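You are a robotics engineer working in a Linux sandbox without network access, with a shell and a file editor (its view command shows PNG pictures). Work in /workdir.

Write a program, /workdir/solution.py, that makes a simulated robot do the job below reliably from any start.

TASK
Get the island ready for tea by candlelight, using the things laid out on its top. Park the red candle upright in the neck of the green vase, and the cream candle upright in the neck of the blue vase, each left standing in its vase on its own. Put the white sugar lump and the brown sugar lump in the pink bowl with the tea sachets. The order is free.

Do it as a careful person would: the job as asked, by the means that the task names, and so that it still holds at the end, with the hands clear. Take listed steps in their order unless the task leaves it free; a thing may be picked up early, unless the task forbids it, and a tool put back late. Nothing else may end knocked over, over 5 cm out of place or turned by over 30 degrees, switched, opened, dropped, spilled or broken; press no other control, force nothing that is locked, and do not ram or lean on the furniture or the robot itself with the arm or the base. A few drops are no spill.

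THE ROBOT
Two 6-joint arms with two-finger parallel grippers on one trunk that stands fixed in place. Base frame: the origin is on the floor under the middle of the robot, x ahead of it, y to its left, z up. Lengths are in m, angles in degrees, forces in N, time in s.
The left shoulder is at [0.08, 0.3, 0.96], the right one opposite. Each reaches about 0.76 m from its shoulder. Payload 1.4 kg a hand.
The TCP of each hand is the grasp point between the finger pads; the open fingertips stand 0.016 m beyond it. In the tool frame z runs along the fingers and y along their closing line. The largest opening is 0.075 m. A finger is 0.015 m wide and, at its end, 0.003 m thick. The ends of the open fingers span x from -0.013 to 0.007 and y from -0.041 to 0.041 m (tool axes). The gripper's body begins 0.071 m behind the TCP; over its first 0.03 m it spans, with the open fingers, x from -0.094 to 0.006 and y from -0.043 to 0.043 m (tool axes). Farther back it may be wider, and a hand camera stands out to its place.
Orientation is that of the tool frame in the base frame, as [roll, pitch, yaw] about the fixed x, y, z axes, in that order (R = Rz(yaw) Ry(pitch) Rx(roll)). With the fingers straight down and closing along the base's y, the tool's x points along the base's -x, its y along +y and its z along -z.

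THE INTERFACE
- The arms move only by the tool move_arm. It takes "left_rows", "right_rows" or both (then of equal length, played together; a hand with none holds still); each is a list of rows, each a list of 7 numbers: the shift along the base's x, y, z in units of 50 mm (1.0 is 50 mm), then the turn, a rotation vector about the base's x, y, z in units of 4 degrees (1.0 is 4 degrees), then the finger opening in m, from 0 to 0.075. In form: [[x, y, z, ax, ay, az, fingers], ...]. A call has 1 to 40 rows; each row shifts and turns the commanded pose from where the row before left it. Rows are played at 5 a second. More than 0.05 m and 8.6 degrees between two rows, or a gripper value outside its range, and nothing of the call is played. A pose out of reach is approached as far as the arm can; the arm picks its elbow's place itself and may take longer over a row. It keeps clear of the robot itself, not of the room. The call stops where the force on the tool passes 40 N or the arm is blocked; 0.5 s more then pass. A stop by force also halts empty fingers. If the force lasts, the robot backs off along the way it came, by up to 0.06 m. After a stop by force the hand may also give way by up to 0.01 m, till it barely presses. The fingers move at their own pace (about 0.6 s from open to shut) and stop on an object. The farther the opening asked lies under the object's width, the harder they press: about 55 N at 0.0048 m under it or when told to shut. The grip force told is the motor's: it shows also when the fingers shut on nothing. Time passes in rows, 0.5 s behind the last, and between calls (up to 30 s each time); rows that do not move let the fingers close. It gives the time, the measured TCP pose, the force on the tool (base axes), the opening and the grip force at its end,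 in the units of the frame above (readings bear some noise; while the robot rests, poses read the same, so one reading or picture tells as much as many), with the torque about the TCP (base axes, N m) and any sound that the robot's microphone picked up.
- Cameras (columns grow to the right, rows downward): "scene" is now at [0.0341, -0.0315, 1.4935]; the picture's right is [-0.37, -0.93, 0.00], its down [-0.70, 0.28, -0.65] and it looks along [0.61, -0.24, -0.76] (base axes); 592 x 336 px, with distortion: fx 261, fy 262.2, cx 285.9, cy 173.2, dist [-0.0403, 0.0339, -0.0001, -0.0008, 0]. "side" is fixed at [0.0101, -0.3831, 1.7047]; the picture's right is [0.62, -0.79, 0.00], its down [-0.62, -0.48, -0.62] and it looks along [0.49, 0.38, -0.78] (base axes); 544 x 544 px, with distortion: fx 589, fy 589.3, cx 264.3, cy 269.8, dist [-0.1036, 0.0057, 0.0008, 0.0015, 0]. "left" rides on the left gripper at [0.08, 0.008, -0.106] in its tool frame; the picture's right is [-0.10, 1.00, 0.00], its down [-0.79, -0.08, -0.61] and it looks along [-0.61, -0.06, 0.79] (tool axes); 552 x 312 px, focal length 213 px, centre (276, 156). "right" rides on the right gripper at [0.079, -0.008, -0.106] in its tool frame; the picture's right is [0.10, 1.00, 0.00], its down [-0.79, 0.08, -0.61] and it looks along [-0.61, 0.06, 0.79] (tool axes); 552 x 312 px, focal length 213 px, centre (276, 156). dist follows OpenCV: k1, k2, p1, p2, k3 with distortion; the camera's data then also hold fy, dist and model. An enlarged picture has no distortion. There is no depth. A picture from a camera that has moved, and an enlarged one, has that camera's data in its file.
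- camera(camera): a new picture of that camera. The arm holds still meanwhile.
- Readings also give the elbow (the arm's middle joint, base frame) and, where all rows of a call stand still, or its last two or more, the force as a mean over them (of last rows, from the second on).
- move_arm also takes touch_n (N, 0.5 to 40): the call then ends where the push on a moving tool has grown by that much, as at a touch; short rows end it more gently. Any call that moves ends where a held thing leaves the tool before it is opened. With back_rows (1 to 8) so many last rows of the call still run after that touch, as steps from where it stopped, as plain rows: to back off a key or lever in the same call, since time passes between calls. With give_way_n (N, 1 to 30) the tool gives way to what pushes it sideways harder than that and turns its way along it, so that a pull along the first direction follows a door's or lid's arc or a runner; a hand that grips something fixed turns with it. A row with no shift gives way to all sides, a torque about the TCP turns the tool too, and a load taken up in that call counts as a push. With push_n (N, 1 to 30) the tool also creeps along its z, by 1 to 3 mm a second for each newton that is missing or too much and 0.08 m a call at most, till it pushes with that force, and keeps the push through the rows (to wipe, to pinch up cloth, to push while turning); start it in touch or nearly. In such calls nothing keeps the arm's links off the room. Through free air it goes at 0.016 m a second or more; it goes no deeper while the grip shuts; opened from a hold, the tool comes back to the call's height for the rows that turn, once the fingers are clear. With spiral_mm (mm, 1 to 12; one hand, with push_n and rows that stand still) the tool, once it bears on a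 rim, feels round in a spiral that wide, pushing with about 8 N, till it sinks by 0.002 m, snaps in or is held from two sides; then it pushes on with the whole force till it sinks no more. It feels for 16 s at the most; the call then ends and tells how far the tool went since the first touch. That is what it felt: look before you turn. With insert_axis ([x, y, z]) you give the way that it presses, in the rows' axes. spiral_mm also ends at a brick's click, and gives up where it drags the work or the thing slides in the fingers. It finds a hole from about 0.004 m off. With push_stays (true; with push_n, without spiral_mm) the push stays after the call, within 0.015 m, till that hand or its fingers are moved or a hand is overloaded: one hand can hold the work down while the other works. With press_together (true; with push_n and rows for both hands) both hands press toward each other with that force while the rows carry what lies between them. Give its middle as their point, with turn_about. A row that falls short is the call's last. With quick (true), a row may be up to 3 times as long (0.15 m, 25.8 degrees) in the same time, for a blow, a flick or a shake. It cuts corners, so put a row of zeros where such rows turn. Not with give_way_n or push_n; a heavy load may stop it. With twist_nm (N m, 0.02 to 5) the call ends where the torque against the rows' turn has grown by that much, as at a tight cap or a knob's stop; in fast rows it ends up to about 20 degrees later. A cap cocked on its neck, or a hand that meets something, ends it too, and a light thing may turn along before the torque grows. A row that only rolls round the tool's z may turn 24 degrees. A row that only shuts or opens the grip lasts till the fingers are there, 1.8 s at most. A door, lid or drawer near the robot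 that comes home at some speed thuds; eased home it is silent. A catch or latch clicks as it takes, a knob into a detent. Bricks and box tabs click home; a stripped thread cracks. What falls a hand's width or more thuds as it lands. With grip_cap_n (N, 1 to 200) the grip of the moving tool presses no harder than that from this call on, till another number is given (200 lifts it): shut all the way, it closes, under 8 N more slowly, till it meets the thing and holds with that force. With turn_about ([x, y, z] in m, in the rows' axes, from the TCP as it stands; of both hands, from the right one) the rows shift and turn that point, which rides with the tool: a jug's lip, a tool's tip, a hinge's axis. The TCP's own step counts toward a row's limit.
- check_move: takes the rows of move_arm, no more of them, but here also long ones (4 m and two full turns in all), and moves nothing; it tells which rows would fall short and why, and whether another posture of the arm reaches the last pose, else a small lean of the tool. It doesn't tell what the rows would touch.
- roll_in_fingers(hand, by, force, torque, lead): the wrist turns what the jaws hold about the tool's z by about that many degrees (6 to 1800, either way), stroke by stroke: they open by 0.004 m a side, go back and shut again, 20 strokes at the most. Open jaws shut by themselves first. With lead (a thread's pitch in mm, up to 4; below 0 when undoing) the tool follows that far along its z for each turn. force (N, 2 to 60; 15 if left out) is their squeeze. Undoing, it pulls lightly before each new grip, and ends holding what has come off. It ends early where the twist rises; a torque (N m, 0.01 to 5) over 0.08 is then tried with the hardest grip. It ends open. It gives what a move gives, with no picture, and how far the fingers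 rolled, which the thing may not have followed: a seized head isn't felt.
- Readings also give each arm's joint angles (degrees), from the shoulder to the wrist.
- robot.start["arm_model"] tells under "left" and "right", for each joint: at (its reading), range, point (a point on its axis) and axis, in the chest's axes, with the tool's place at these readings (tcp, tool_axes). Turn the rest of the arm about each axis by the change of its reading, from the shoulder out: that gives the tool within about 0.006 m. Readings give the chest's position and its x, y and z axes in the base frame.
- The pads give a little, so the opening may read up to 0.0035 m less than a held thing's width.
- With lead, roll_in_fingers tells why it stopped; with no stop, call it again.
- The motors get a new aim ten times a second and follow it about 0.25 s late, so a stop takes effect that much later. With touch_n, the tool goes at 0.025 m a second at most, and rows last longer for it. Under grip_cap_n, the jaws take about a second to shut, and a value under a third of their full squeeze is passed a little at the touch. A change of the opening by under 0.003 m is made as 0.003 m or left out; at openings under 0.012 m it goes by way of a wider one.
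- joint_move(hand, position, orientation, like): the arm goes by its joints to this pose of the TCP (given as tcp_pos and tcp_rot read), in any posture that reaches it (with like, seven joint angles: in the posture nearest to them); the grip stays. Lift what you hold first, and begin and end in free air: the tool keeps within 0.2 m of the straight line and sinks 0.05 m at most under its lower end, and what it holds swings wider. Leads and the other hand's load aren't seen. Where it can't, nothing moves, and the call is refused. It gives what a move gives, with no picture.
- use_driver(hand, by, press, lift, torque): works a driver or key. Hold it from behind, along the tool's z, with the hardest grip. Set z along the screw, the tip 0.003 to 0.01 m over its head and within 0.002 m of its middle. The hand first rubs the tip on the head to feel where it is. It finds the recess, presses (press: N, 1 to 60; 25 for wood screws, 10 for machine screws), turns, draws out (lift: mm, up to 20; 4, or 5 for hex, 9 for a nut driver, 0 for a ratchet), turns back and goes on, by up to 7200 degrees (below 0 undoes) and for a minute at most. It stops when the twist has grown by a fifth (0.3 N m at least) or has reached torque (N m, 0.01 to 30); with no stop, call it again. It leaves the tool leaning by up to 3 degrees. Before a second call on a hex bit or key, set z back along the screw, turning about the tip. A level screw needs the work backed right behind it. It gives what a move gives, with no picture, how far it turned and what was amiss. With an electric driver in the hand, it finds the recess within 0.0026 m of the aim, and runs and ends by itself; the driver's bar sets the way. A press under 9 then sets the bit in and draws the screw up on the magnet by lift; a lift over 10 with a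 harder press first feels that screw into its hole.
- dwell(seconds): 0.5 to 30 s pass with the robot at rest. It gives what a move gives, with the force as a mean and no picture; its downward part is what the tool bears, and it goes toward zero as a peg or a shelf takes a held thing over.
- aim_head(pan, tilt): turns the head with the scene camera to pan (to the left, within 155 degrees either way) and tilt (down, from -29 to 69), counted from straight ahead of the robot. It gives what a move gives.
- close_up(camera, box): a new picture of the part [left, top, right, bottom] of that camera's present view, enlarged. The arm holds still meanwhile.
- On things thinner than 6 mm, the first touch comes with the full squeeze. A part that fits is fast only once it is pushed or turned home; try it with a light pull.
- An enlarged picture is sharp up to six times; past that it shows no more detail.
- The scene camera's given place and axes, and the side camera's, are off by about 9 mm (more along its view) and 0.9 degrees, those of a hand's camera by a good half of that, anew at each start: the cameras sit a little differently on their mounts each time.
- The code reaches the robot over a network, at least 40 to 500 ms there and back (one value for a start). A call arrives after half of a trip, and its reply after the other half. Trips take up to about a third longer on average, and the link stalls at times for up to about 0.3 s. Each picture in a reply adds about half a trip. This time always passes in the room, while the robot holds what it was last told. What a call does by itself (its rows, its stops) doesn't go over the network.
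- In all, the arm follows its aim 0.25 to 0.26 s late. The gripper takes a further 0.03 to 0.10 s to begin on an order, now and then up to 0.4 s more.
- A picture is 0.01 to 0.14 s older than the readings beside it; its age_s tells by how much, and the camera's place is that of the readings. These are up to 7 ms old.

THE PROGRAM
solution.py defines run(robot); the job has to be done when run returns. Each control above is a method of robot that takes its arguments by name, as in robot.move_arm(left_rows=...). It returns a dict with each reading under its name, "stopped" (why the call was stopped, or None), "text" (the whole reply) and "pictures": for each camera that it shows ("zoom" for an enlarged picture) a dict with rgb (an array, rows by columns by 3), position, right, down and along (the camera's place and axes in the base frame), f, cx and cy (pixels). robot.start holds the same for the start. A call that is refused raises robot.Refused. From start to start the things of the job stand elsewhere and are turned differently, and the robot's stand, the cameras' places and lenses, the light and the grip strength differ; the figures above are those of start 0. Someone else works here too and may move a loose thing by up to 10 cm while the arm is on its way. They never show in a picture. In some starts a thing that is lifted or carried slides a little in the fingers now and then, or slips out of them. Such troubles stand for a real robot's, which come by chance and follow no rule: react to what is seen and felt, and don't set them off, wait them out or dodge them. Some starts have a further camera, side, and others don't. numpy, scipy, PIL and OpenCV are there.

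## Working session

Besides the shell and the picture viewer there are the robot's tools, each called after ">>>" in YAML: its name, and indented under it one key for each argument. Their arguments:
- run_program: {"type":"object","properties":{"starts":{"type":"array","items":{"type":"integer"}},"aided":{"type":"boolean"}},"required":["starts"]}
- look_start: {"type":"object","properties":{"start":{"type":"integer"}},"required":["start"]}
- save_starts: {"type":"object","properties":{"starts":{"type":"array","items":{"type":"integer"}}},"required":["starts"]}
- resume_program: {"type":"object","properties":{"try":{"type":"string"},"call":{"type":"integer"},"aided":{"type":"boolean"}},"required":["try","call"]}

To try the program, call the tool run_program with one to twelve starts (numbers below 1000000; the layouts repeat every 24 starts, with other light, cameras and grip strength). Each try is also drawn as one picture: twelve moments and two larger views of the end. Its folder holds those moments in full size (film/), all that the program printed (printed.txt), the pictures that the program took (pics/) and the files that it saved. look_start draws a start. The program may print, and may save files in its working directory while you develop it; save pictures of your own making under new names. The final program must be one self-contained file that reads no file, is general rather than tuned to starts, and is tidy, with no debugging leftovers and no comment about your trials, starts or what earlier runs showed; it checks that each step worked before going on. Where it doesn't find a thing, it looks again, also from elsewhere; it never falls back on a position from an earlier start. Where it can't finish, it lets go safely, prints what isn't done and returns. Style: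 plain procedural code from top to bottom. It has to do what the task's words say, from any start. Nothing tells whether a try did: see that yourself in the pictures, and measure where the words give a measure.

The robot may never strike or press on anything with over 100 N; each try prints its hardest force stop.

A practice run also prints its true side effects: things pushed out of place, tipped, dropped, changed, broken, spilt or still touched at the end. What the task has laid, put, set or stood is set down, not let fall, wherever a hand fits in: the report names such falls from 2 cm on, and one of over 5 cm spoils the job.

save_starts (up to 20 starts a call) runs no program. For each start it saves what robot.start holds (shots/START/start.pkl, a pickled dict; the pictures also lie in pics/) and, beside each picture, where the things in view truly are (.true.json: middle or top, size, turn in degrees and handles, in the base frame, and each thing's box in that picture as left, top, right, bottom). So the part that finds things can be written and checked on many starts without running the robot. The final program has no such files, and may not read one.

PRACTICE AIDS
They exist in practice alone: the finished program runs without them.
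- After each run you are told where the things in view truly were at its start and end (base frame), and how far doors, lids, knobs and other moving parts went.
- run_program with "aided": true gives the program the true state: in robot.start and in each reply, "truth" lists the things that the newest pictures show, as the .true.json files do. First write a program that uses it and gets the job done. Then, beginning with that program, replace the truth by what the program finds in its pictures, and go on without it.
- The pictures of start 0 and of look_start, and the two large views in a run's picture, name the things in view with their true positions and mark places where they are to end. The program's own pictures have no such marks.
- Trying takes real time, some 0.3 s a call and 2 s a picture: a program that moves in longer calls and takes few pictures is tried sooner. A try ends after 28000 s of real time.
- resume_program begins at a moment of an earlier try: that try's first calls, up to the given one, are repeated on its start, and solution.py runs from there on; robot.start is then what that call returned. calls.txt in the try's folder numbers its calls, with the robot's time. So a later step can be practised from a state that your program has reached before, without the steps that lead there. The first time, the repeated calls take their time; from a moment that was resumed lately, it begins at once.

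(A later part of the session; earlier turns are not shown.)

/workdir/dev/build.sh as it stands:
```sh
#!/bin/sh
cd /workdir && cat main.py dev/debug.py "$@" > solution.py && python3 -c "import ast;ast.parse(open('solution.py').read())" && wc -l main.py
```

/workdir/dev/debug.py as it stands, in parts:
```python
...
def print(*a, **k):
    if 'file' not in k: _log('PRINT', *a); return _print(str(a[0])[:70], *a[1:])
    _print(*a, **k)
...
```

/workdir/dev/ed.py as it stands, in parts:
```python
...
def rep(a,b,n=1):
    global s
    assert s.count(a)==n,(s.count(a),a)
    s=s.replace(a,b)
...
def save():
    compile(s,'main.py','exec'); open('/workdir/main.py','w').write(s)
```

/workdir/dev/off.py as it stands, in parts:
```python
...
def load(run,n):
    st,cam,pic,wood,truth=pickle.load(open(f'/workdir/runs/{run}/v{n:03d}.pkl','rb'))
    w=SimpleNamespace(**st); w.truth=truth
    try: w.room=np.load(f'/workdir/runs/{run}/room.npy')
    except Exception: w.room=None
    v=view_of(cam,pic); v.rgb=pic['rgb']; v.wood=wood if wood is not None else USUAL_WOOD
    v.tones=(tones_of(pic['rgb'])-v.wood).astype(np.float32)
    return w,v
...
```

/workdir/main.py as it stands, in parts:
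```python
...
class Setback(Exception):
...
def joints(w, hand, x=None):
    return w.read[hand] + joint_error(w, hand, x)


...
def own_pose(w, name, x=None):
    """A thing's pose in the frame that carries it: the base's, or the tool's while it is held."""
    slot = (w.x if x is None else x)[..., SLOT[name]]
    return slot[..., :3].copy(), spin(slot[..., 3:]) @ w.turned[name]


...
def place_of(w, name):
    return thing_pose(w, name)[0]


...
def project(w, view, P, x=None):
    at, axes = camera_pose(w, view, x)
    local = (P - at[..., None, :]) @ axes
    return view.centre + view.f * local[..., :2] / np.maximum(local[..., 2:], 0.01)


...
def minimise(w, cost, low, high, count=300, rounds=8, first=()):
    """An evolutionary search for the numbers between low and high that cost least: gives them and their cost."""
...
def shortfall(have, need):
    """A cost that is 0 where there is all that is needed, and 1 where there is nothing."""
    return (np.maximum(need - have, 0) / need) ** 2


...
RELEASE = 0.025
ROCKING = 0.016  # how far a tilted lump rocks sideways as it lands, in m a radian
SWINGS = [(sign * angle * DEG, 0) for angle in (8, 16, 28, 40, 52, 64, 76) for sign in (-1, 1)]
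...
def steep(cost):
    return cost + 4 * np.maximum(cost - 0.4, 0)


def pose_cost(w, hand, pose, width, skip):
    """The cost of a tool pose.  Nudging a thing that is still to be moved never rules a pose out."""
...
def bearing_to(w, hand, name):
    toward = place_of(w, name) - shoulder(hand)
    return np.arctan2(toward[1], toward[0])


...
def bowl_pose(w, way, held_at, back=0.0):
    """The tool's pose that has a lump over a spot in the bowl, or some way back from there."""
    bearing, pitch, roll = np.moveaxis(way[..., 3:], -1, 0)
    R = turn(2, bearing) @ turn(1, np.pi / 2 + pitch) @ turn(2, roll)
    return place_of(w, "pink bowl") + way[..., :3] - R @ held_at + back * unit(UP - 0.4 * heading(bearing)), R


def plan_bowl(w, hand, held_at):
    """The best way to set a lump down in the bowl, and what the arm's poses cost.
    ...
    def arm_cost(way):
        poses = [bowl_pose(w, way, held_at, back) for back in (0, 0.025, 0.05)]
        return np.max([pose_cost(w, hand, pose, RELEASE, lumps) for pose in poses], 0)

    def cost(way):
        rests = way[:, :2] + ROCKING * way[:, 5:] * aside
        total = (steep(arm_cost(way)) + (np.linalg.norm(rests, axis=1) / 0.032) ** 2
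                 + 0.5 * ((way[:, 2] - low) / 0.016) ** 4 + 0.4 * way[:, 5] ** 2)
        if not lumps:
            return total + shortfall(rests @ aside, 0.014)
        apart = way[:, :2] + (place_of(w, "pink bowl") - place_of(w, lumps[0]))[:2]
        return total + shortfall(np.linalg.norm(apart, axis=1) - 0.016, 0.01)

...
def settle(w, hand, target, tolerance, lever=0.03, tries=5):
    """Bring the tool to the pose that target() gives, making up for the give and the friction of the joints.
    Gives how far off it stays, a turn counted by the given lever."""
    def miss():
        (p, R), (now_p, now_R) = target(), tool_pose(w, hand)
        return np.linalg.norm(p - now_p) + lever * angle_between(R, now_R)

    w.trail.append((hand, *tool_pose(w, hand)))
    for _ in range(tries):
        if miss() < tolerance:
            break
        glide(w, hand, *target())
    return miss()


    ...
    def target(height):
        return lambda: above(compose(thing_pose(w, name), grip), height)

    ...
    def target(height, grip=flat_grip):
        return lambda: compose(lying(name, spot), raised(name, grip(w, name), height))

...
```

View /tmp/m.png

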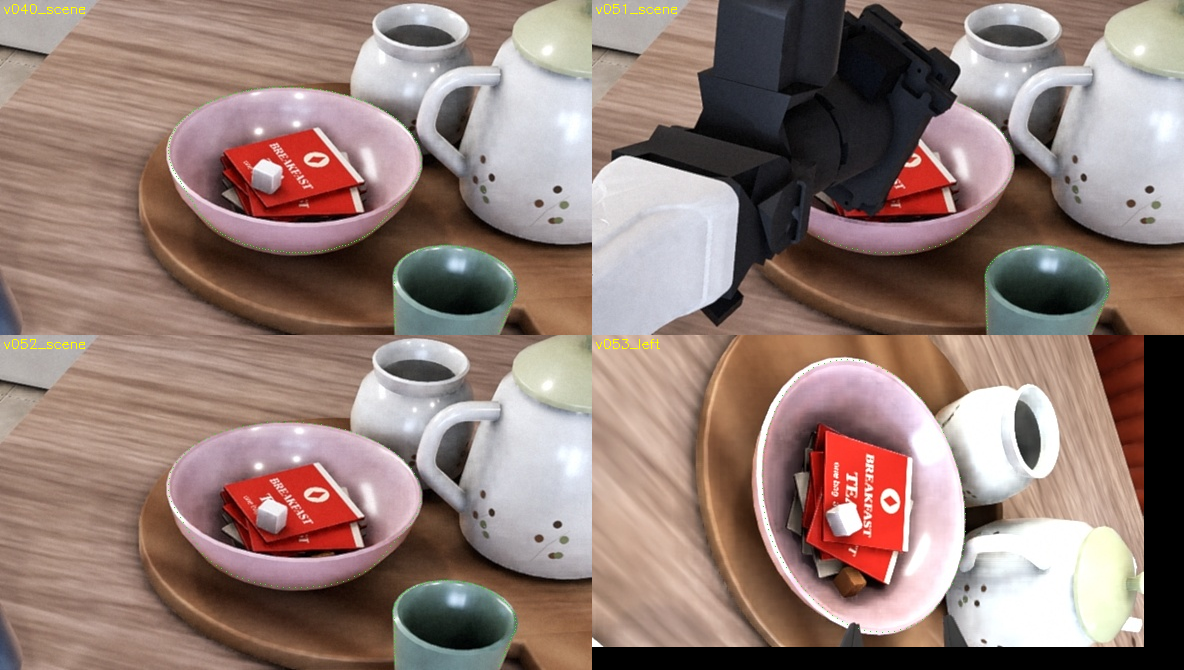

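```bash
cd /workdir && cat dev/off.py; cat > dev/bowlmap.py <<'EOF'
import sys,re; sys.path.insert(0,'/workdir/dev')
from off import *
import numpy as np
np.set_printoptions(precision=2,suppress=True,linewidth=200)
def state_before(run,name):
    L=open(f'/workdir/runs/{run}/log.txt').read().splitlines()
    i=[k for k,l in enumerate(L) if '>> put_in_bowl' in l and name in l][-1]
    hand=L[i].split()[4]
    n=int(re.search(r' v(\d+) ',next(l for l in L[i:] if re.search(r' v(\d+) ',l))).group(1))
    return hand,n
if __name__=='__main__':
  for run in sys.argv[1:]:
    hand,n=state_before(run,'brown')
    w,view=load(run,n)[:2]
    held=m.own_pose(w,'brown lump')[0]
    b=m.bearing_to(w,hand,'pink bowl'); low=m.SACHET_TOP+0.012
    print(run,hand,'white at',(m.place_of(w,'white lump')-m.place_of(w,'pink bowl'))*1000,'held',held*1000)
    ys=np.arange(-30,31,10)
    print('   y ',ys)
    for x in (10,5,0,-5,-10,-15,-20,-25):
        row=[]
        for y in ys:
            def cost(v):
                way=np.c_[np.tile([x/1000,y/1000],(len(v),1)),v]
                return np.max([m.pose_cost(w,hand,m.bowl_pose(w,way,held,back),m.RELEASE,['white lump']) for back in (0,.025,.05)],0)
            v,c=m.minimise(w,cost,[low,b-.6,0,-.8],[low+.016,b+.6,1.2,.8],100,8)
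            row.append(c)
        print(f'{x:4d}',np.array(row))
EOF
python3 dev/bowlmap.py 032_start646 032_start626 020_start315 026_start554
```

```text
"""offline helpers: load a saved picture with the belief before it"""
import sys,pickle,numpy as np,cv2
sys.path.insert(0,'/workdir')
import main as M
from main import *
np.set_printoptions(precision=3,suppress=True,linewidth=200)
def load(run,n):
    st,cam,pic,wood,truth=pickle.load(open(f'/workdir/runs/{run}/v{n:03d}.pkl','rb'))
    w=SimpleNamespace(**st); w.truth=truth
    try: w.room=np.load(f'/workdir/runs/{run}/room.npy')
    except Exception: w.room=None
    v=view_of(cam,pic); v.rgb=pic['rgb']; v.wood=wood if wood is not None else USUAL_WOOD
    v.tones=(tones_of(pic['rgb'])-v.wood).astype(np.float32)
    return w,v
def overlay(w,v,names,x,sc=2,reach=3):
    im=cv2.resize(v.rgb[...,::-1].copy(),None,fx=sc,fy=sc,interpolation=cv2.INTER_CUBIC)
    for name in names:
        local,px,nm,_=visible_outline(w,v,name,x)
        if len(px)<2: continue
        off,sh=find_edges(w,v,name,px,nm,reach); found=sh>0; black=sh>0.06
        for p,n,o,f,b in zip(px,nm,off,found,black):
            cv2.circle(im,tuple(((p+.5)*sc).astype(int)),1,(0,255,0) if b else (255,255,0) if f else (255,0,255),-1)
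            if f: cv2.circle(im,tuple(((p+n*o+.5)*sc).astype(int)),0,(0,0,255),-1)
    return im
def likeim(v,colour,sc=2):
    return cv2.cvtColor(cv2.resize((likeness(v.tones,colour)*255).astype(np.uint8),None,fx=sc,fy=sc),cv2.COLOR_GRAY2BGR)Traceback (most recent call last):
  File "/workdir/dev/bowlmap.py", line 15, in <module>
    held=m.own_pose(w,'brown lump')[0]
         ^
NameError: name 'm' is not defined. Did you mean: 'M'?
```

```bash
cd /workdir && sed -i 's/^import numpy as np$/import numpy as np; m=M/' dev/bowlmap.py && python3 dev/bowlmap.py 032_start646 032_start626 020_start315 026_start554
```

```text
Traceback (most recent call last):
  File "/workdir/dev/bowlmap.py", line 16, in <module>
    b=m.bearing_to(w,hand,'pink bowl'); low=m.SACHET_TOP+0.012
  File "/workdir/main.py", line 1240, in bearing_to
    toward = place_of(w, name) - shoulder(hand)
                                 ~~~~~~~~^^^^^^
  File "/workdir/main.py", line 95, in shoulder
    return np.array([0.06, 0.3 * SIDE[hand], 0.96])
                                 ~~~~^^^^^^
KeyError: 'put_in_bowl'
```

```bash
cd /workdir && sed -i 's/hand=L\[i\].split()\[4\]/hand=L[i].split()[5]/' dev/bowlmap.py && python3 dev/bowlmap.py 032_start646 032_start626 020_start315 026_start554
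```

```text
032_start646 right white at [-4.33  1.95 60.99] held [-2.17 -0.   11.67]
   y  [-30 -20 -10   0  10  20  30]
  10 [1.28 1.39 1.78 1.96 2.11 2.02 2.02]
   5 [0.96 1.   1.21 1.64 1.65 1.85 2.01]
   0 [0.7  0.75 0.82 1.23 1.24 1.76 1.69]
  -5 [0.65 0.58 0.67 0.92 1.11 1.33 1.91]
 -10 [0.32 0.37 0.44 0.55 0.75 0.98 1.22]
 -15 [0.35 0.24 0.28 0.53 0.47 0.68 1.05]
 -20 [0.17 0.16 0.2  0.26 0.38 0.51 0.71]
 -25 [0.11 0.09 0.1  0.24 0.22 0.49 0.46]
032_start626 left white at [-12.26  13.33  60.97] held [ 0.81  0.   13.79]
   y  [-30 -20 -10   0  10  20  30]
  10 [2.04 2.02 1.95 1.87 1.79 1.78 1.89]
   5 [1.86 1.77 1.7  1.66 1.7  1.56 1.49]
   0 [2.26 1.48 1.47 1.32 1.21 1.16 1.17]
  -5 [1.42 1.28 1.12 1.25 0.96 1.17 1.14]
 -10 [1.07 0.76 0.66 0.84 0.62 0.85 0.69]
 -15 [0.58 0.56 0.53 0.55 0.37 0.35 0.49]
 -20 [0.41 0.34 0.35 0.31 0.27 0.24 0.25]
 -25 [0.33 0.31 0.2  0.15 0.14 0.12 0.14]
020_start315 right white at [-4.77  9.43 60.99] held [-1.34 -0.   12.32]
   y  [-30 -20 -10   0  10  20  30]
  10 [0.41 0.45 0.63 0.85 1.05 1.27 1.44]
   5 [0.34 0.27 0.38 0.51 0.7  0.9  1.1 ]
   0 [0.11 0.13 0.17 0.38 0.5  0.52 0.81]
  -5 [0.04 0.08 0.07 0.1  0.26 0.41 0.54]
 -10 [0.01 0.05 0.01 0.06 0.12 0.19 0.33]
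 -15 [0.   0.   0.   0.01 0.04 0.1  0.24]
 -20 [0.01 0.02 0.   0.   0.   0.03 0.07]
 -25 [0.   0.01 0.   0.   0.   0.01 0.03]
026_start554 left white at [-11.25  12.78  60.98] held [ 0.57  0.   13.41]
   y  [-30 -20 -10   0  10  20  30]
  10 [1.97 2.01 1.83 1.82 1.72 1.79 1.77]
   5 [1.74 1.8  1.44 1.4  1.41 1.35 1.2 ]
   0 [1.32 1.22 1.11 1.15 0.85 0.82 0.82]
  -5 [1.07 0.98 0.82 0.71 0.69 0.62 0.6 ]
 -10 [0.75 0.57 0.45 0.43 0.51 0.37 0.34]
 -15 [0.41 0.4  0.32 0.41 0.36 0.36 0.4 ]
 -20 [0.28 0.29 0.23 0.18 0.31 0.14 0.13]
 -25 [0.21 0.2  0.31 0.23 0.07 0.07 0.17]
```

```bash
cd /workdir && cat > dev/bowlvar.py <<'EOF'
import sys,re; sys.path.insert(0,'/workdir/dev')
from bowlmap import *
import time
np.set_printoptions(precision=0,suppress=True,linewidth=200)
_min=m.minimise; last={}
def mini(*a,**k):
    r=_min(*a,**k); last['c']=r[1]; return r
m.minimise=mini
for run in sys.argv[1:]:
    hand,n=state_before(run,'brown')
    w,view=load(run,n)[:2]
    held=m.own_pose(w,'brown lump')[0]
    print(run,hand,'white at',(m.place_of(w,'white lump')-m.place_of(w,'pink bowl'))*1000)
    for s in range(6):
        w.random=np.random.default_rng(s); t=time.process_time()
        way,c=m.plan_bowl(w,hand,held)
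        print('   ',way[:3]*1000,np.degrees(way[3:]),f'arm {c:.2f} total {last["c"]:.2f} cpu {time.process_time()-t:.1f}')
EOF
python3 dev/bowlvar.py 032_start646 032_start626 020_start315 026_start554 026_start527 020_start335 032_start627
```

```text
032_start646 right white at [-4.  2. 61.]
    [-26.  -7.  79.] [ 19.  17. -13.] arm 0.20 total 1.19 cpu 0.3
    [-21. -16.  79.] [ 6. 16. 18.] arm 0.37 total 1.30 cpu 0.3
    [-26.  -7.  77.] [ 19.  17. -11.] arm 0.25 total 1.17 cpu 0.3
    [-26.  -8.  77.] [ 19.  17. -11.] arm 0.26 total 1.16 cpu 0.3
    [-27.  -5.  78.] [ 19.  17. -10.] arm 0.23 total 1.18 cpu 0.3
    [-26.  -9.  78.] [ 19.  17. -12.] arm 0.22 total 1.16 cpu 0.3
032_start626 left white at [-12.  13.  61.]
    [-27.  -8.  79.] [ 2. 13. 16.] arm 0.40 total 1.36 cpu 0.3
    [-24.  -9.  78.] [-15.  13.  18.] arm 0.38 total 1.17 cpu 0.3
    [-30.  -6.  77.] [ 1. 15. 13.] arm 0.40 total 1.39 cpu 0.3
    [-23.  -9.  79.] [-14.  13.  18.] arm 0.38 total 1.18 cpu 0.3
    [-24.  -9.  79.] [-14.  13.  18.] arm 0.39 total 1.17 cpu 0.3
    [-31.  -4.  77.] [-0. 15. 10.] arm 0.40 total 1.43 cpu 0.3
020_start315 right white at [-5.  9. 61.]
    [-15. -13.  75.] [ 16.  20. -11.] arm 0.08 total 0.61 cpu 0.3
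    [ -6. -15.  78.] [ 6. 18. 21.] arm 0.20 total 0.57 cpu 0.3
    [ -5. -15.  78.] [ 8. 17. 22.] arm 0.21 total 0.54 cpu 0.3
    [ -5. -16.  77.] [ 7. 17. 21.] arm 0.22 total 0.54 cpu 0.3
    [-14. -13.  75.] [ 17.  20. -11.] arm 0.10 total 0.61 cpu 0.3
    [-15. -13.  75.] [ 17.  20. -10.] arm 0.10 total 0.61 cpu 0.3
026_start554 left white at [-11.  13.  61.]
    [-25.  -8.  77.] [ 0. 15. 15.] arm 0.39 total 1.15 cpu 0.3
    [-20. -11.  79.] [-15.  13.  17.] arm 0.40 total 1.05 cpu 0.3
    [-27.  -7.  76.] [-1. 16. 12.] arm 0.38 total 1.20 cpu 0.3
    [-25.  -9.  77.] [-0. 15. 15.] arm 0.39 total 1.15 cpu 0.3
    [-27.  -7.  76.] [-2. 16. 10.] arm 0.39 total 1.22 cpu 0.3
    [-18. -11.  80.] [-14.  13.  18.] arm 0.40 total 1.05 cpu 0.3
026_start527 right white at [-2.  8. 61.]
    [-22.  -6.  77.] [ 16.  17. -13.] arm 0.14 total 0.83 cpu 0.3
    [-21.  -8.  77.] [ 17.  17. -13.] arm 0.17 total 0.81 cpu 0.3
    [-23.  -5.  76.] [ 18.  17. -13.] arm 0.17 total 0.81 cpu 0.3
    [-15. -13.  77.] [ 6. 16. 19.] arm 0.35 total 0.87 cpu 0.3
    [-22.  -7.  77.] [ 17.  17. -13.] arm 0.15 total 0.82 cpu 0.3
    [-21.  -8.  76.] [ 17.  17. -13.] arm 0.19 total 0.81 cpu 0.3
020_start335 right white at [-1.  9. 61.]
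    [-20.  -7.  75.] [ 16.  17. -13.] arm 0.16 total 0.70 cpu 0.3
    [-20.  -7.  75.] [ 16.  17. -13.] arm 0.15 total 0.70 cpu 0.3
    [-19.  -8.  76.] [ 16.  17. -14.] arm 0.14 total 0.70 cpu 0.3
    [-14. -13.  77.] [ 5. 16. 20.] arm 0.30 total 0.74 cpu 0.3
    [-21.  -5.  76.] [ 17.  17. -13.] arm 0.13 total 0.70 cpu 0.3
    [-20.  -7.  76.] [ 16.  17. -13.] arm 0.15 total 0.70 cpu 0.3
032_start627 right white at [-8. 11. 61.]
    [-12. -13.  75.] [ 17.  19. -13.] arm 0.13 total 0.60 cpu 0.3
    [-12. -13.  76.] [ 17.  19. -14.] arm 0.11 total 0.60 cpu 0.3
    [ -6. -14.  78.] [ 9. 17. 22.] arm 0.22 total 0.54 cpu 0.3
    [ -6. -14.  77.] [ 9. 17. 21.] arm 0.24 total 0.54 cpu 0.3
    [-13. -13.  75.] [ 18.  19. -12.] arm 0.14 total 0.60 cpu 0.3
    [-11. -13.  75.] [ 19.  19. -15.] arm 0.13 total 0.60 cpu 0.3
```

```bash
cd /workdir && cat > /tmp/sach.py <<'EOF'
import sys; sys.path.insert(0,'/workdir/dev')
from off import *
import subprocess,re
out=subprocess.run(['python3','/workdir/dev/lumps.py'],capture_output=True,text=True).stdout.splitlines()
ims=[]
for run,n,stands in (('032_start626',53,'C'),('032_start646',40,'AE')):
    w,v=load(run,n); mid=place_of(w,'pink bowl')
    g=np.stack(np.meshgrid(np.linspace(.08,-.08,640),np.linspace(.08,-.08,640),indexing='ij'),-1)
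    P=np.concatenate([mid[:2]+g,np.full((640,640,1),.969)],-1)
    px=project(w,v,P.reshape(-1,3)).reshape(640,640,2).astype(np.float32)
    im=cv2.remap(v.rgb[...,::-1].copy(),px[...,0],px[...,1],cv2.INTER_CUBIC)
    for l in out:
        if l[0] in stands:
            a=[np.array([float(x) for x in re.findall(r'-?\d+\.?\d*',s)]) for s in re.findall(r'\[([^\]]*)\]',l)]
            rel,end=a[0],a[-1]
            f=lambda p:(int(320-4*p[1]),int(320-4*p[0]))
            far=np.linalg.norm(end)>33
            cv2.circle(im,f(rel),3,(255,0,0) if far else (0,255,0),-1); cv2.line(im,f(rel),f(end),(255,0,0) if far else (0,255,0),1)
    cv2.drawMarker(im,(320,320),(0,255,255),cv2.MARKER_CROSS,30,1)
    ims.append(im)
cv2.imwrite('/tmp/m.png',np.hstack(ims))
EOF
python3 /tmp/sach.py
```

```text
(no output)
```

View /tmp/m.png

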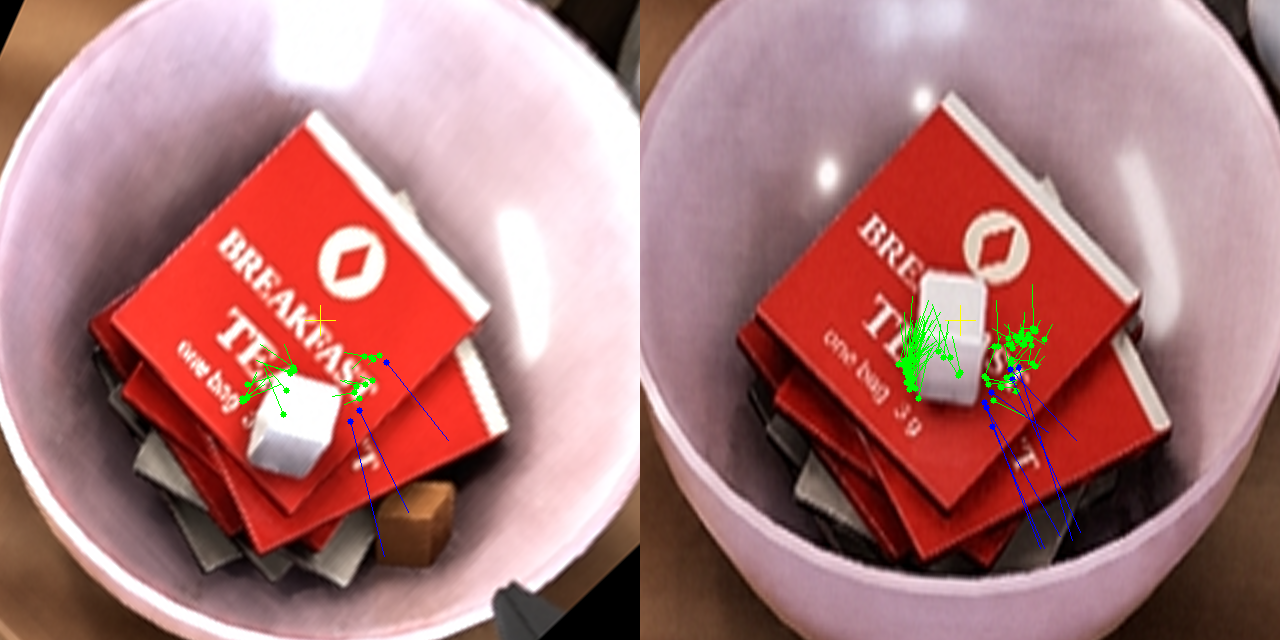

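```bash
cd /workdir && for a in "643 290 303" "667 292 303" "669 107 118"; do set -- $a; echo "== $1"; awk -v lo=$2 -v hi=$3 '{c=substr($1,3)+0; if (c>=lo && c<=hi) print}' runs/032_start$1/log.txt | grep -E "glide|move|settled|PRINT|plan_" | cut -c1-260; done
```

```text
== 643
[c290 t579 cpu61]    move left 4 q [20.2, 35.8, 0.0, 47.4, 8.1, 92.8, 1.1] F [-1.7, -0.3, -3.2] w 0.0192 51.0   
[c290 t579 cpu61]    glide asked [ 0.  -0.3 -0.  -0.3  0.1 -0.1] miss [ 0.9 -0.6 -2.3] dq [-0.   0.3 -0.3  0.3 -0.1 -0.1] lead [-0.  -0.8 -0.1 -1.4  0.1  0.1]
[c290 t579 cpu61]    settled 3.5
[c293 t582 cpu61]    move left 8 q [19.9, 40.3, 0.0, 42.9, 11.7, 92.6, 1.3] F [-7.5, 0.7, -4.5] w 0.0192 51.1   
[c293 t582 cpu61]    glide asked [ 0.3  5.8 -5.4  4.7  0.2 -0.3] miss [-3.2  1.  12.3] dq [-0.  -1.4  1.  -1.3 -0.   0.1] lead [ 0.   0.5 -1.  -0.1  0.1 -0. ]
[c294 t584 cpu61]    move left 5 q [20.0, 41.4, 0.0, 41.7, 12.9, 92.6, 1.5] F [-4.0, 1.4, -2.1] w 0.0192 51.2   
[c294 t584 cpu61]    glide asked [ 0.   1.4 -1.   1.3  0.  -0.1] miss [-1.2  0.2  4.7] dq [-0.  -0.3 -0.2  0.   0.  -0.1] lead [ 0.   0.8 -0.8 -0.2  0.1  0.1]
[c295 t585 cpu61]    move left 4 q [19.9, 42.3, 0.0, 41.0, 13.6, 92.6, 1.5] F [-6.4, 2.2, -5.1] w 0.0192 50.8   
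[c295 t585 cpu61]    glide asked [ 0.   0.3  0.2 -0.  -0.   0.1] miss [ 1.2 -0.6 -3.6] dq [ 0.   0.7 -0.9  0.8  0.  -0.1] lead [ 0.   0.1  0.  -1.   0.   0.2]
[c296 t586 cpu61]    move left 4 q [19.9, 42.3, 0.0, 41.3, 13.3, 92.6, 1.5] F [-2.8, 0.1, -2.0] w 0.0192 51.0   
[c296 t586 cpu61]    glide asked [-0.  -0.7  0.9 -0.8 -0.   0.1] miss [ 1.6 -0.5 -4.1] dq [ 0.   0.7 -0.6  0.4  0.  -0.1] lead [ 0.  -0.5  0.7 -1.4  0.   0.3]
[c297 t588 cpu61]    move left 3 q [19.9, 42.0, 0.0, 43.1, 12.1, 92.6, 1.3] F [6.2, -2.4, 2.1] w 0.0192 51.1   
[c297 t588 cpu61]    glide asked [-0.  -0.7  0.6 -0.4 -0.   0.1] miss [  2.3  -0.3 -10.6] dq [ 0.   0.3  1.2 -0.7 -0.1  0.1] lead [ 0.  -0.9 -0.5 -0.7  0.1  0.2]
[c297 t588 cpu61]    settled 13.4
[c297 t588 cpu61] PRINT setback: the left hand does not get to its place
[c298 t590 cpu61]    move left 9 q [20.0, 36.3, 0.0, 47.3, 8.3, 92.6, 1.2] F [2.3, -0.7, -1.3] w 0.0192 50.6   
[c298 t590 cpu61]    glide asked [-0.4 -6.1  4.2 -4.  -0.1  0.2] miss [ 2.4  1.7 -5.2] dq [ 0.3  0.4  0.   0.1  0.1 -0.1] lead [-0.2 -1.3 -0.5 -0.8 -0.   0.3]
[c299 t592 cpu61]    move left 9 q [20.2, 34.2, 0.0, 43.2, 9.8, 92.4, 0.7] F [-0.3, 1.0, -3.4] w 0.0192 50.8   
[c299 t592 cpu61]    glide asked [-0.3 -2.  -4.   1.4 -0.1  0.5] miss [-0.7  1.7  2.3] dq [ 0.2 -0.2 -0.   0.1  0.3 -0. ] lead [-0.4 -1.1 -0.5 -0.9 -0.4  0.3]
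[c300 t596 cpu61]    move left 14 q [19.3, 36.6, 0.0, 34.7, 14.4, 90.0, 0.3] F [-6.7, 1.9, -4.6] w 0.0192 50.7   
[c300 t596 cpu61]    glide asked [ 1.4  3.9 -8.8  5.3  3.2  0.5] miss [-7.6 -0.7 16.1] dq [-0.5 -1.6  0.5 -0.9 -0.7 -0.1] lead [ 0.1  0.4 -1.1  0.   0.4  0.4]
[c300 t596 cpu61]   plan_vase left [-17.6  11.9] 7 0.29
[c301 t598 cpu63]    move left 4 q [19.4, 37.9, 0.0, 34.5, 16.5, 90.7, 0.8] F [-7.3, 2.2, -4.4] w 0.0192 51.3   
[c303 t600 cpu63]    move right 4 q [7.5, 56.2, 0.0, 39.6, 13.0, 27.7, -88.9] F [6.5, 1.7, 0.2] w 0.0437 0.0   
== 667
[c292 t602 cpu60]   plan_vase left [-14.6  12.2] 6 0.29
[c295 t608 cpu60]    move left 10 q [20.1, 36.7, 0.0, 42.1, 9.3, 94.6, 0.9] F [5.6, -1.0, 2.7] w 0.0194 51.3   
[c295 t608 cpu60]    glide asked [-1.  -0.8  4.4 -3.6 -6.  -0.9] miss [ 5.7  3.6 -9.2] dq [ 0.6  0.7  0.3 -0.3  0.5 -0.2] lead [-0.5 -1.   0.2  0.2 -0.4  0.1]
[c296 t610 cpu60]    move left 5 q [20.7, 36.3, 0.0, 42.4, 9.4, 95.0, 0.8] F [6.4, -2.7, 2.6] w 0.0194 51.1   
[c296 t610 cpu60]    glide asked [-0.6 -0.7 -0.3  0.3 -0.5  0.2] miss [ 2.5 -0.1 -7.1] dq [ 0.1  0.3  0.7 -0.3  0.2 -0.2] lead [-0.6 -1.2 -0.5  0.5 -0.5  0.3]
[c297 t611 cpu60]    move left 4 q [20.9, 36.2, 0.0, 40.6, 10.3, 95.7, 0.8] F [4.6, -1.3, 2.4] w 0.0194 51.1   
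[c297 t611 cpu60]    glide asked [-0.1 -0.3 -0.7  0.3 -0.2  0.2] miss [-0.8  0.2  3.8] dq [-0.2  0.3 -1.3  0.8 -0.7 -0.2] lead [-0.4 -1.5  0.8 -0.3  0.1  0.4]
[c298 t613 cpu60]    move left 4 q [20.9, 35.5, 0.0, 43.5, 8.6, 95.3, 0.6] F [7.0, -3.0, 3.5] w 0.0194 51.1   
[c298 t613 cpu60]    glide asked [ 0.2 -0.3  1.3 -0.8  0.7  0.2] miss [ 0.1 -0.3 -4.1] dq [-0.1 -0.4  1.5 -0.8 -0.3  0.1] lead [-0.3 -1.1 -0.7  0.5  0.4  0.3]
[c299 t614 cpu60]    move left 4 q [20.8, 35.5, 0.0, 40.9, 9.8, 95.0, 0.6] F [-2.4, 0.9, -2.9] w 0.0194 51.3   
[c299 t614 cpu60]    glide asked [ 0.1  0.4 -1.5  0.8  0.3 -0.1] miss [-3.5  1.  11.1] dq [-0.  -0.4 -1.   0.3  0.   0.1] lead [-0.3 -0.7  0.3  0.2  0.4  0.2]
[c299 t614 cpu60]    settled 14.9
[c299 t614 cpu60] PRINT setback: the left hand does not get to its place
[c300 t617 cpu60]    move left 10 q [20.1, 35.5, 0.0, 39.9, 11.3, 89.4, 0.2] F [-4.8, 1.8, -3.8] w 0.0194 51.0   
[c300 t617 cpu60]    glide asked [ 1.1  1.2 -3.4  3.3  6.   0.9] miss [-2.5 -2.2  1.7] dq [-0.3 -1.2  2.4 -1.9 -0.4 -0.5] lead [ 0.1  0.5 -2.   2.1  0.8  0.7]
[c300 t617 cpu60]   plan_vase left [-22.6  12.4] 6 0.30
[c301 t620 cpu62]    move left 5 q [17.4, 38.6, 0.0, 34.2, 13.6, 84.1, 1.5] F [-6.9, 1.1, -4.2] w 0.0194 51.8   
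[c303 t623 cpu62]    move right 7 q [8.6, 49.2, 0.0, 40.1, 24.2, 35.1, -58.1] F [-6.9, -1.4, -1.9] w 0.0399 0.1   
== 669
[c107 t222 cpu20]    move left 11 q [-4.6, 53.2, 0.0, 41.6, 18.4, 75.2, -15.1] F [1.9, 0.3, 1.7] w 0.0152 60.1   
[c107 t222 cpu20]    glide asked [ 0.2  3.1  2.3 -4.9  0.   0.7] miss [-0.6  2.   1. ] dq [ 0.2 -0.3  0.5 -0.3  0.2  0.1] lead [ 0.2  1.2 -1.   0.4  0.3  0.3]
[c107 t222 cpu20]    settled 2.4
[c110 t225 cpu20]    move left 7 q [-4.4, 55.2, 0.0, 41.2, 16.1, 75.3, -15.2] F [-9.4, -1.6, -2.0] w 0.0152 59.6   
[c110 t225 cpu20]    glide asked [-0.5  2.   0.2 -2.1 -0.4 -0.1] miss [0.8 2.4 4.8] dq [ 0.3 -0.3 -0.  -0.5  0.5  0.2] lead [-0.   1.2 -0.5  0.7 -0.2  0.1]
[c111 t226 cpu20]    move left 4 q [-4.1, 55.3, 0.0, 41.2, 16.0, 75.9, -15.1] F [-8.6, -0.5, -1.2] w 0.0152 60.1   
[c111 t226 cpu20]    glide asked [-0.3  0.3  0.   0.5 -0.5 -0.2] miss [1.7 0.6 4.4] dq [-0.  -0.1 -0.2 -0.5 -0.2  0.2] lead [-0.   1.4 -0.4  1.2  0.  -0. ]
[c112 t228 cpu20]    move left 4 q [-4.1, 55.5, 0.0, 41.2, 15.5, 75.9, -15.1] F [4.0, -0.1, 3.7] w 0.0152 59.9   
[c112 t228 cpu20]    glide asked [ 0.   0.1  0.2  0.5  0.2 -0.2] miss [3.1 1.2 4. ] dq [ 0.   0.1 -0.2 -1.1 -0.1  0.2] lead [-0.   1.3 -0.2  2.3  0.1 -0.2]
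[c113 t229 cpu20]    move left 4 q [-4.0, 55.5, 0.0, 41.7, 17.1, 75.4, -14.9] F [4.6, 0.6, 2.4] w 0.015 60.2   
[c113 t229 cpu20]    glide asked [-0.  -0.1  0.2  1.1  0.1 -0.2] miss [-2.2 -2.8 -6.1] dq [-0.1  0.2  0.3  0.7  0.3 -0. ] lead [ 0.1  1.1 -0.5  1.6 -0.2 -0.2]
[c114 t231 cpu20]    move left 4 q [-4.1, 55.6, 0.0, 41.6, 18.1, 75.6, -14.9] F [-9.0, -0.3, -2.8] w 0.015 60.7   
[c114 t231 cpu20]    glide asked [ 0.1 -0.2 -0.3 -0.7 -0.3  0. ] miss [-4.4 -1.3 -8.9] dq [-0.   0.2  0.1  1.7  0.1  0. ] lead [ 0.1  0.9 -0.6 -0.  -0.3 -0.2]
[c114 t231 cpu20]    settled 11.0
[c114 t231 cpu20] PRINT setback: the left hand does not get to its place
[c115 t233 cpu20]    move left 8 q [-4.5, 55.3, 0.0, 40.3, 19.3, 75.5, -14.9] F [-3.6, -0.7, -3.0] w 0.015 59.7   
[c115 t233 cpu20]    glide asked [ 0.6 -2.2 -0.4  0.5  0.3  0. ] miss [  1.3  -0.9 -17.5] dq [-0.2  1.9 -0.8  0.7 -0.3 -0.1] lead [ 0.3 -1.   0.2 -0.7 -0.  -0.1]
[c116 t236 cpu20]    move left 9 q [-4.4, 50.5, 0.0, 39.2, 23.0, 75.5, -14.5] F [-0.8, -1.2, -3.1] w 0.015 60.1   
[c116 t236 cpu20]    glide asked [-0.3 -4.9 -1.5  4.3  0.  -0.6] miss [ 1.2  3.1 -2.2] dq [ 0.2  0.2  0.3 -0.6 -0.1  0.2] lead [ 0.1 -1.2 -0.  -0.2  0.  -0.3]
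[c116 t236 cpu21]   plan_bowl left [-1.9 -9.8 72.1] [ 7.3 27.5  9.5] 0.00
[c117 t240 cpu22]    move left 11 q [0.6, 50.8, 0.0, 37.8, 25.3, 95.5, -6.2] F [-3.1, 0.5, -0.2] w 0.015 59.9   
```

```bash
cd /workdir/dev && cat ed.py && python3 - <<'EOF'
from ed import *
rep('''    """Bring the tool to the pose that target() gives, making up for the give and the friction of the joints.
    Gives how far off it stays, a turn counted by the given lever."""''',
'''    """Bring the tool to the pose that target() gives, making up for the give and the friction of the joints.
    Sticking joints overshoot, so the last tries ask less.  Gives how far off it stays, a turn counted by a lever."""''')
rep('''    for _ in range(tries):
        if miss() < tolerance:
            break''','''    for tried in range(tries):
        if miss() < tolerance * max(1, tried / 2):
            break''')
rep('''ROCKING = 0.016  # how far a tilted lump rocks sideways as it lands, in m a radian''',
'''ROCKING, TUMBLING = 0.016, 0.064  # how far a tilted lump goes sideways as it lands, in m a radian: mostly, at worst''')
rep('''        rests = way[:, :2] + ROCKING * way[:, 5:] * aside
        total = (steep(arm_cost(way)) + (np.linalg.norm(rests, axis=1) / 0.032) ** 2
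''','''        rests, strays = (way[:, :2] + reach * way[:, 5:] * aside for reach in (ROCKING, TUMBLING))
        total = (steep(arm_cost(way)) + (np.linalg.norm([rests, strays], axis=-1).max(0) / 0.032) ** 2
''')
save()
EOF
cd /workdir && awk 'length>120' main.py; python3 dev/bowlvar.py 032_start646 032_start626 020_start315 026_start554 026_start527 020_start335 032_start627
```

```text
"""tiny edit helper: from ed import *; rep/cut; save()"""
s=open('/workdir/main.py').read()
def rep(a,b,n=1):
    global s
    assert s.count(a)==n,(s.count(a),a)
    s=s.replace(a,b)
def cut(a,b,new):
    global s
    assert s.count(a)==1,(s.count(a),a)
    i=s.index(a); j=s.index(b,i) if b else len(s)
    s=s[:i]+new+s[j:]
def save():
    compile(s,'main.py','exec'); open('/workdir/main.py','w').write(s)
032_start646 right white at [-4.  2. 61.]
    [-28.  -1.  78.] [ 21.  17. -11.] arm 0.25 total 1.20 cpu 0.3
    [-18. -20.  80.] [ 6. 16. 19.] arm 0.40 total 1.35 cpu 0.3
    [-28.  -3.  77.] [20. 17. -9.] arm 0.28 total 1.19 cpu 0.3
    [-28.  -3.  78.] [ 20.  17. -10.] arm 0.24 total 1.19 cpu 0.3
    [-28.  -3.  78.] [ 20.  17. -10.] arm 0.24 total 1.20 cpu 0.3
    [-28.  -3.  78.] [ 21.  17. -10.] arm 0.25 total 1.19 cpu 0.3
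032_start626 left white at [-12.  13.  61.]
    [-28.  -8.  79.] [ 1. 14. 15.] arm 0.39 total 1.38 cpu 0.3
    [-23. -11.  79.] [-15.  13.  18.] arm 0.38 total 1.19 cpu 0.3
    [-27.  -9.  79.] [ 1. 14. 15.] arm 0.40 total 1.36 cpu 0.3
    [-22. -11.  80.] [-13.  12.  18.] arm 0.39 total 1.19 cpu 0.3
    [-33.  -3.  75.] [-1. 16.  7.] arm 0.40 total 1.51 cpu 0.3
    [-30.  -8.  77.] [-1. 15. 11.] arm 0.40 total 1.41 cpu 0.3
020_start315 right white at [-5.  9. 61.]
    [ -5. -16.  77.] [ 8. 18. 20.] arm 0.24 total 0.55 cpu 0.3
    [ -7. -16.  78.] [ 6. 18. 19.] arm 0.19 total 0.58 cpu 0.3
    [ -5. -16.  76.] [ 8. 18. 20.] arm 0.26 total 0.55 cpu 0.3
    [ -6. -16.  77.] [ 8. 18. 20.] arm 0.23 total 0.56 cpu 0.3
    [-15. -13.  75.] [18. 20.  0.] arm 0.16 total 0.63 cpu 0.3
    [ -6. -16.  78.] [ 7. 18. 20.] arm 0.21 total 0.56 cpu 0.3
026_start554 left white at [-11.  13.  61.]
    [-24.  -9.  78.] [-1. 15. 13.] arm 0.40 total 1.18 cpu 0.3
    [-19. -11.  79.] [-15.  13.  17.] arm 0.40 total 1.05 cpu 0.3
    [-26.  -8.  77.] [-1. 15. 13.] arm 0.39 total 1.17 cpu 0.3
    [-19. -11.  79.] [-14.  13.  17.] arm 0.40 total 1.05 cpu 0.3
    [-28.  -7.  76.] [-2. 16. 10.] arm 0.39 total 1.22 cpu 0.3
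    [-24.  -9.  78.] [ 1. 14. 15.] arm 0.39 total 1.15 cpu 0.3
026_start527 right white at [-2.  8. 61.]
    [-25.   1.  76.] [ 19.  18. -12.] arm 0.14 total 0.85 cpu 0.3
    [-26.   0.  76.] [ 20.  18. -12.] arm 0.15 total 0.85 cpu 0.3
    [-25.   1.  77.] [ 19.  17. -13.] arm 0.14 total 0.86 cpu 0.3
    [-25.   2.  78.] [ 20.  17. -14.] arm 0.10 total 0.90 cpu 0.3
    [-26.   1.  76.] [ 19.  18. -12.] arm 0.14 total 0.85 cpu 0.3
    [-25.   0.  76.] [ 19.  18. -12.] arm 0.15 total 0.85 cpu 0.3
020_start335 right white at [-1.  9. 61.]
    [-25.   2.  77.] [ 19.  18. -13.] arm 0.07 total 0.77 cpu 0.3
    [-25.   1.  75.] [ 19.  18. -12.] arm 0.11 total 0.75 cpu 0.3
    [-25.   2.  77.] [ 19.  18. -13.] arm 0.08 total 0.76 cpu 0.3
    [-12. -17.  77.] [ 4. 16. 18.] arm 0.34 total 0.84 cpu 0.3
    [-24.   2.  77.] [ 19.  18. -13.] arm 0.08 total 0.76 cpu 0.3
    [-24.   1.  75.] [ 19.  18. -12.] arm 0.11 total 0.75 cpu 0.3
032_start627 right white at [-8. 11. 61.]
    [ -6. -16.  77.] [ 8. 18. 20.] arm 0.25 total 0.60 cpu 0.3
    [ -7. -16.  78.] [ 7. 18. 19.] arm 0.23 total 0.60 cpu 0.3
    [ -6. -16.  77.] [ 8. 18. 19.] arm 0.28 total 0.59 cpu 0.3
    [ -7. -15.  77.] [ 7. 18. 19.] arm 0.27 total 0.59 cpu 0.3
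    [-16. -12.  75.] [17. 20.  0.] arm 0.20 total 0.65 cpu 0.3
    [ -6. -16.  77.] [ 8. 18. 19.] arm 0.27 total 0.59 cpu 0.3
```

```bash
cd /workdir/dev && python3 - <<'EOF'
from ed import *
rep('''return total + shortfall(rests @ aside, 0.014)''','''return total + shortfall(rests @ aside, 0.026)''')
save()
EOF
cd /workdir && cat > dev/bowlfirst.py <<'EOF'
import sys,re; sys.path.insert(0,'/workdir/dev')
from bowlmap import *
np.set_printoptions(precision=0,suppress=True,linewidth=200)
for run in sys.argv[1:]:
    hand,n=state_before(run,'white')
    w,view=load(run,n)[:2]
    held=m.own_pose(w,'white lump')[0]
    print(run,hand,w.placed)
    for s in range(4):
        w.random=np.random.default_rng(s)
        way,c=m.plan_bowl(w,hand,held)
        print('   ',way[:3]*1000,np.degrees(way[3:]),f'arm {c:.2f}')
EOF
python3 dev/bowlfirst.py 032_start646 032_start626 020_start315 026_start554 026_start527 020_start335 032_start627 032_start625 032_start643
```

```text
032_start646 right set()
    [-23.  13.  78.] [ 25.  14. -17.] arm 0.27
    [-24.  13.  78.] [ 25.  15. -16.] arm 0.28
    [-23.  14.  78.] [ 24.  14. -17.] arm 0.28
    [-23.  14.  78.] [ 25.  14. -17.] arm 0.27
032_start626 left set()
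    [-23.  21.  82.] [  2.  13. -23.] arm 0.40
    [-30.  23.  78.] [  1.  16. -15.] arm 0.40
    [-29.  22.  79.] [ -0.  16. -16.] arm 0.39
    [-26.  23.  81.] [  2.  14. -20.] arm 0.40
020_start315 right set()
    [-14.  16.  76.] [ 19.  17. -16.] arm 0.10
    [-15.  15.  75.] [ 21.  17. -16.] arm 0.11
    [-15.  16.  75.] [ 21.  17. -15.] arm 0.12
    [-15.  16.  75.] [ 21.  17. -15.] arm 0.12
026_start554 left set()
    [-19.  21.  80.] [  1.  14. -23.] arm 0.40
    [-19.  22.  80.] [  2.  14. -23.] arm 0.39
    [-19.  20.  80.] [  1.  14. -22.] arm 0.40
    [-26.  22.  78.] [  2.  16. -13.] arm 0.39
026_start527 right set()
    [-19.  14.  78.] [ 24.  14. -16.] arm 0.29
    [-21.  14.  77.] [ 24.  15. -16.] arm 0.25
    [-20.  15.  78.] [ 24.  15. -16.] arm 0.28
    [-20.  14.  78.] [ 24.  15. -16.] arm 0.25
020_start335 right set()
    [-19.  15.  78.] [ 24.  15. -16.] arm 0.29
    [-19.  14.  78.] [ 24.  14. -16.] arm 0.28
    [-19.  15.  78.] [ 24.  14. -16.] arm 0.29
    [-20.  14.  78.] [ 23.  15. -16.] arm 0.27
032_start627 right set()
    [-14.  16.  76.] [ 22.  16. -16.] arm 0.13
    [-14.  16.  76.] [ 22.  16. -16.] arm 0.14
    [-14.  16.  76.] [ 22.  16. -16.] arm 0.16
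    [-14.  16.  76.] [ 23.  17. -16.] arm 0.13
032_start625 right set()
    [-3. 16. 72.] [-2. 23. -2.] arm 0.00
    [-3. 16. 72.] [-2. 23. -3.] arm 0.00
    [-3. 16. 72.] [-1. 24. -0.] arm 0.00
    [-3. 16. 73.] [-2. 23. -1.] arm 0.00
032_start643 left set()
    [-1. 15. 73.] [ 3. 26. -0.] arm 0.01
    [-1. 16. 73.] [ 7. 26.  0.] arm 0.01
    [-1. 15. 73.] [ 3. 26.  0.] arm 0.01
    [-1. 16. 73.] [ 2. 26. -0.] arm 0.01
```

```bash
cd /workdir/dev && python3 - <<'EOF'
from ed import *
rep('''return total + shortfall(rests @ aside, 0.026)''','''return total + shortfall(rests @ aside, 0.014)''')
save()
EOF
cd /workdir && diff dev/main_032.py main.py; cp main.py dev/main_033.py; dev/build.sh; md5sum main.py solution.py
```

```text
1139c1139
< ROCKING = 0.016  # how far a tilted lump rocks sideways as it lands, in m a radian
---
> ROCKING, TUMBLING = 0.016, 0.064  # how far a tilted lump goes sideways as it lands, in m a radian: mostly, at worst
1276,1277c1276,1277
<         rests = way[:, :2] + ROCKING * way[:, 5:] * aside
<         total = (steep(arm_cost(way)) + (np.linalg.norm(rests, axis=1) / 0.032) ** 2
---
>         rests, strays = (way[:, :2] + reach * way[:, 5:] * aside for reach in (ROCKING, TUMBLING))
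>         total = (steep(arm_cost(way)) + (np.linalg.norm([rests, strays], axis=-1).max(0) / 0.032) ** 2
1362c1362
<     Gives how far off it stays, a turn counted by the given lever."""
---
>     Sticking joints overshoot, so the last tries ask less.  Gives how far off it stays, a turn counted by a lever."""
1368,1369c1368,1369
<     for _ in range(tries):
<         if miss() < tolerance:
---
>     for tried in range(tries):
>         if miss() < tolerance * max(1, tried / 2):
1612 main.py
a33adef0cf027a5d2657791a27fbd8f1  main.py
7157875878f2271ca4921db888aec3bb  solution.py
```

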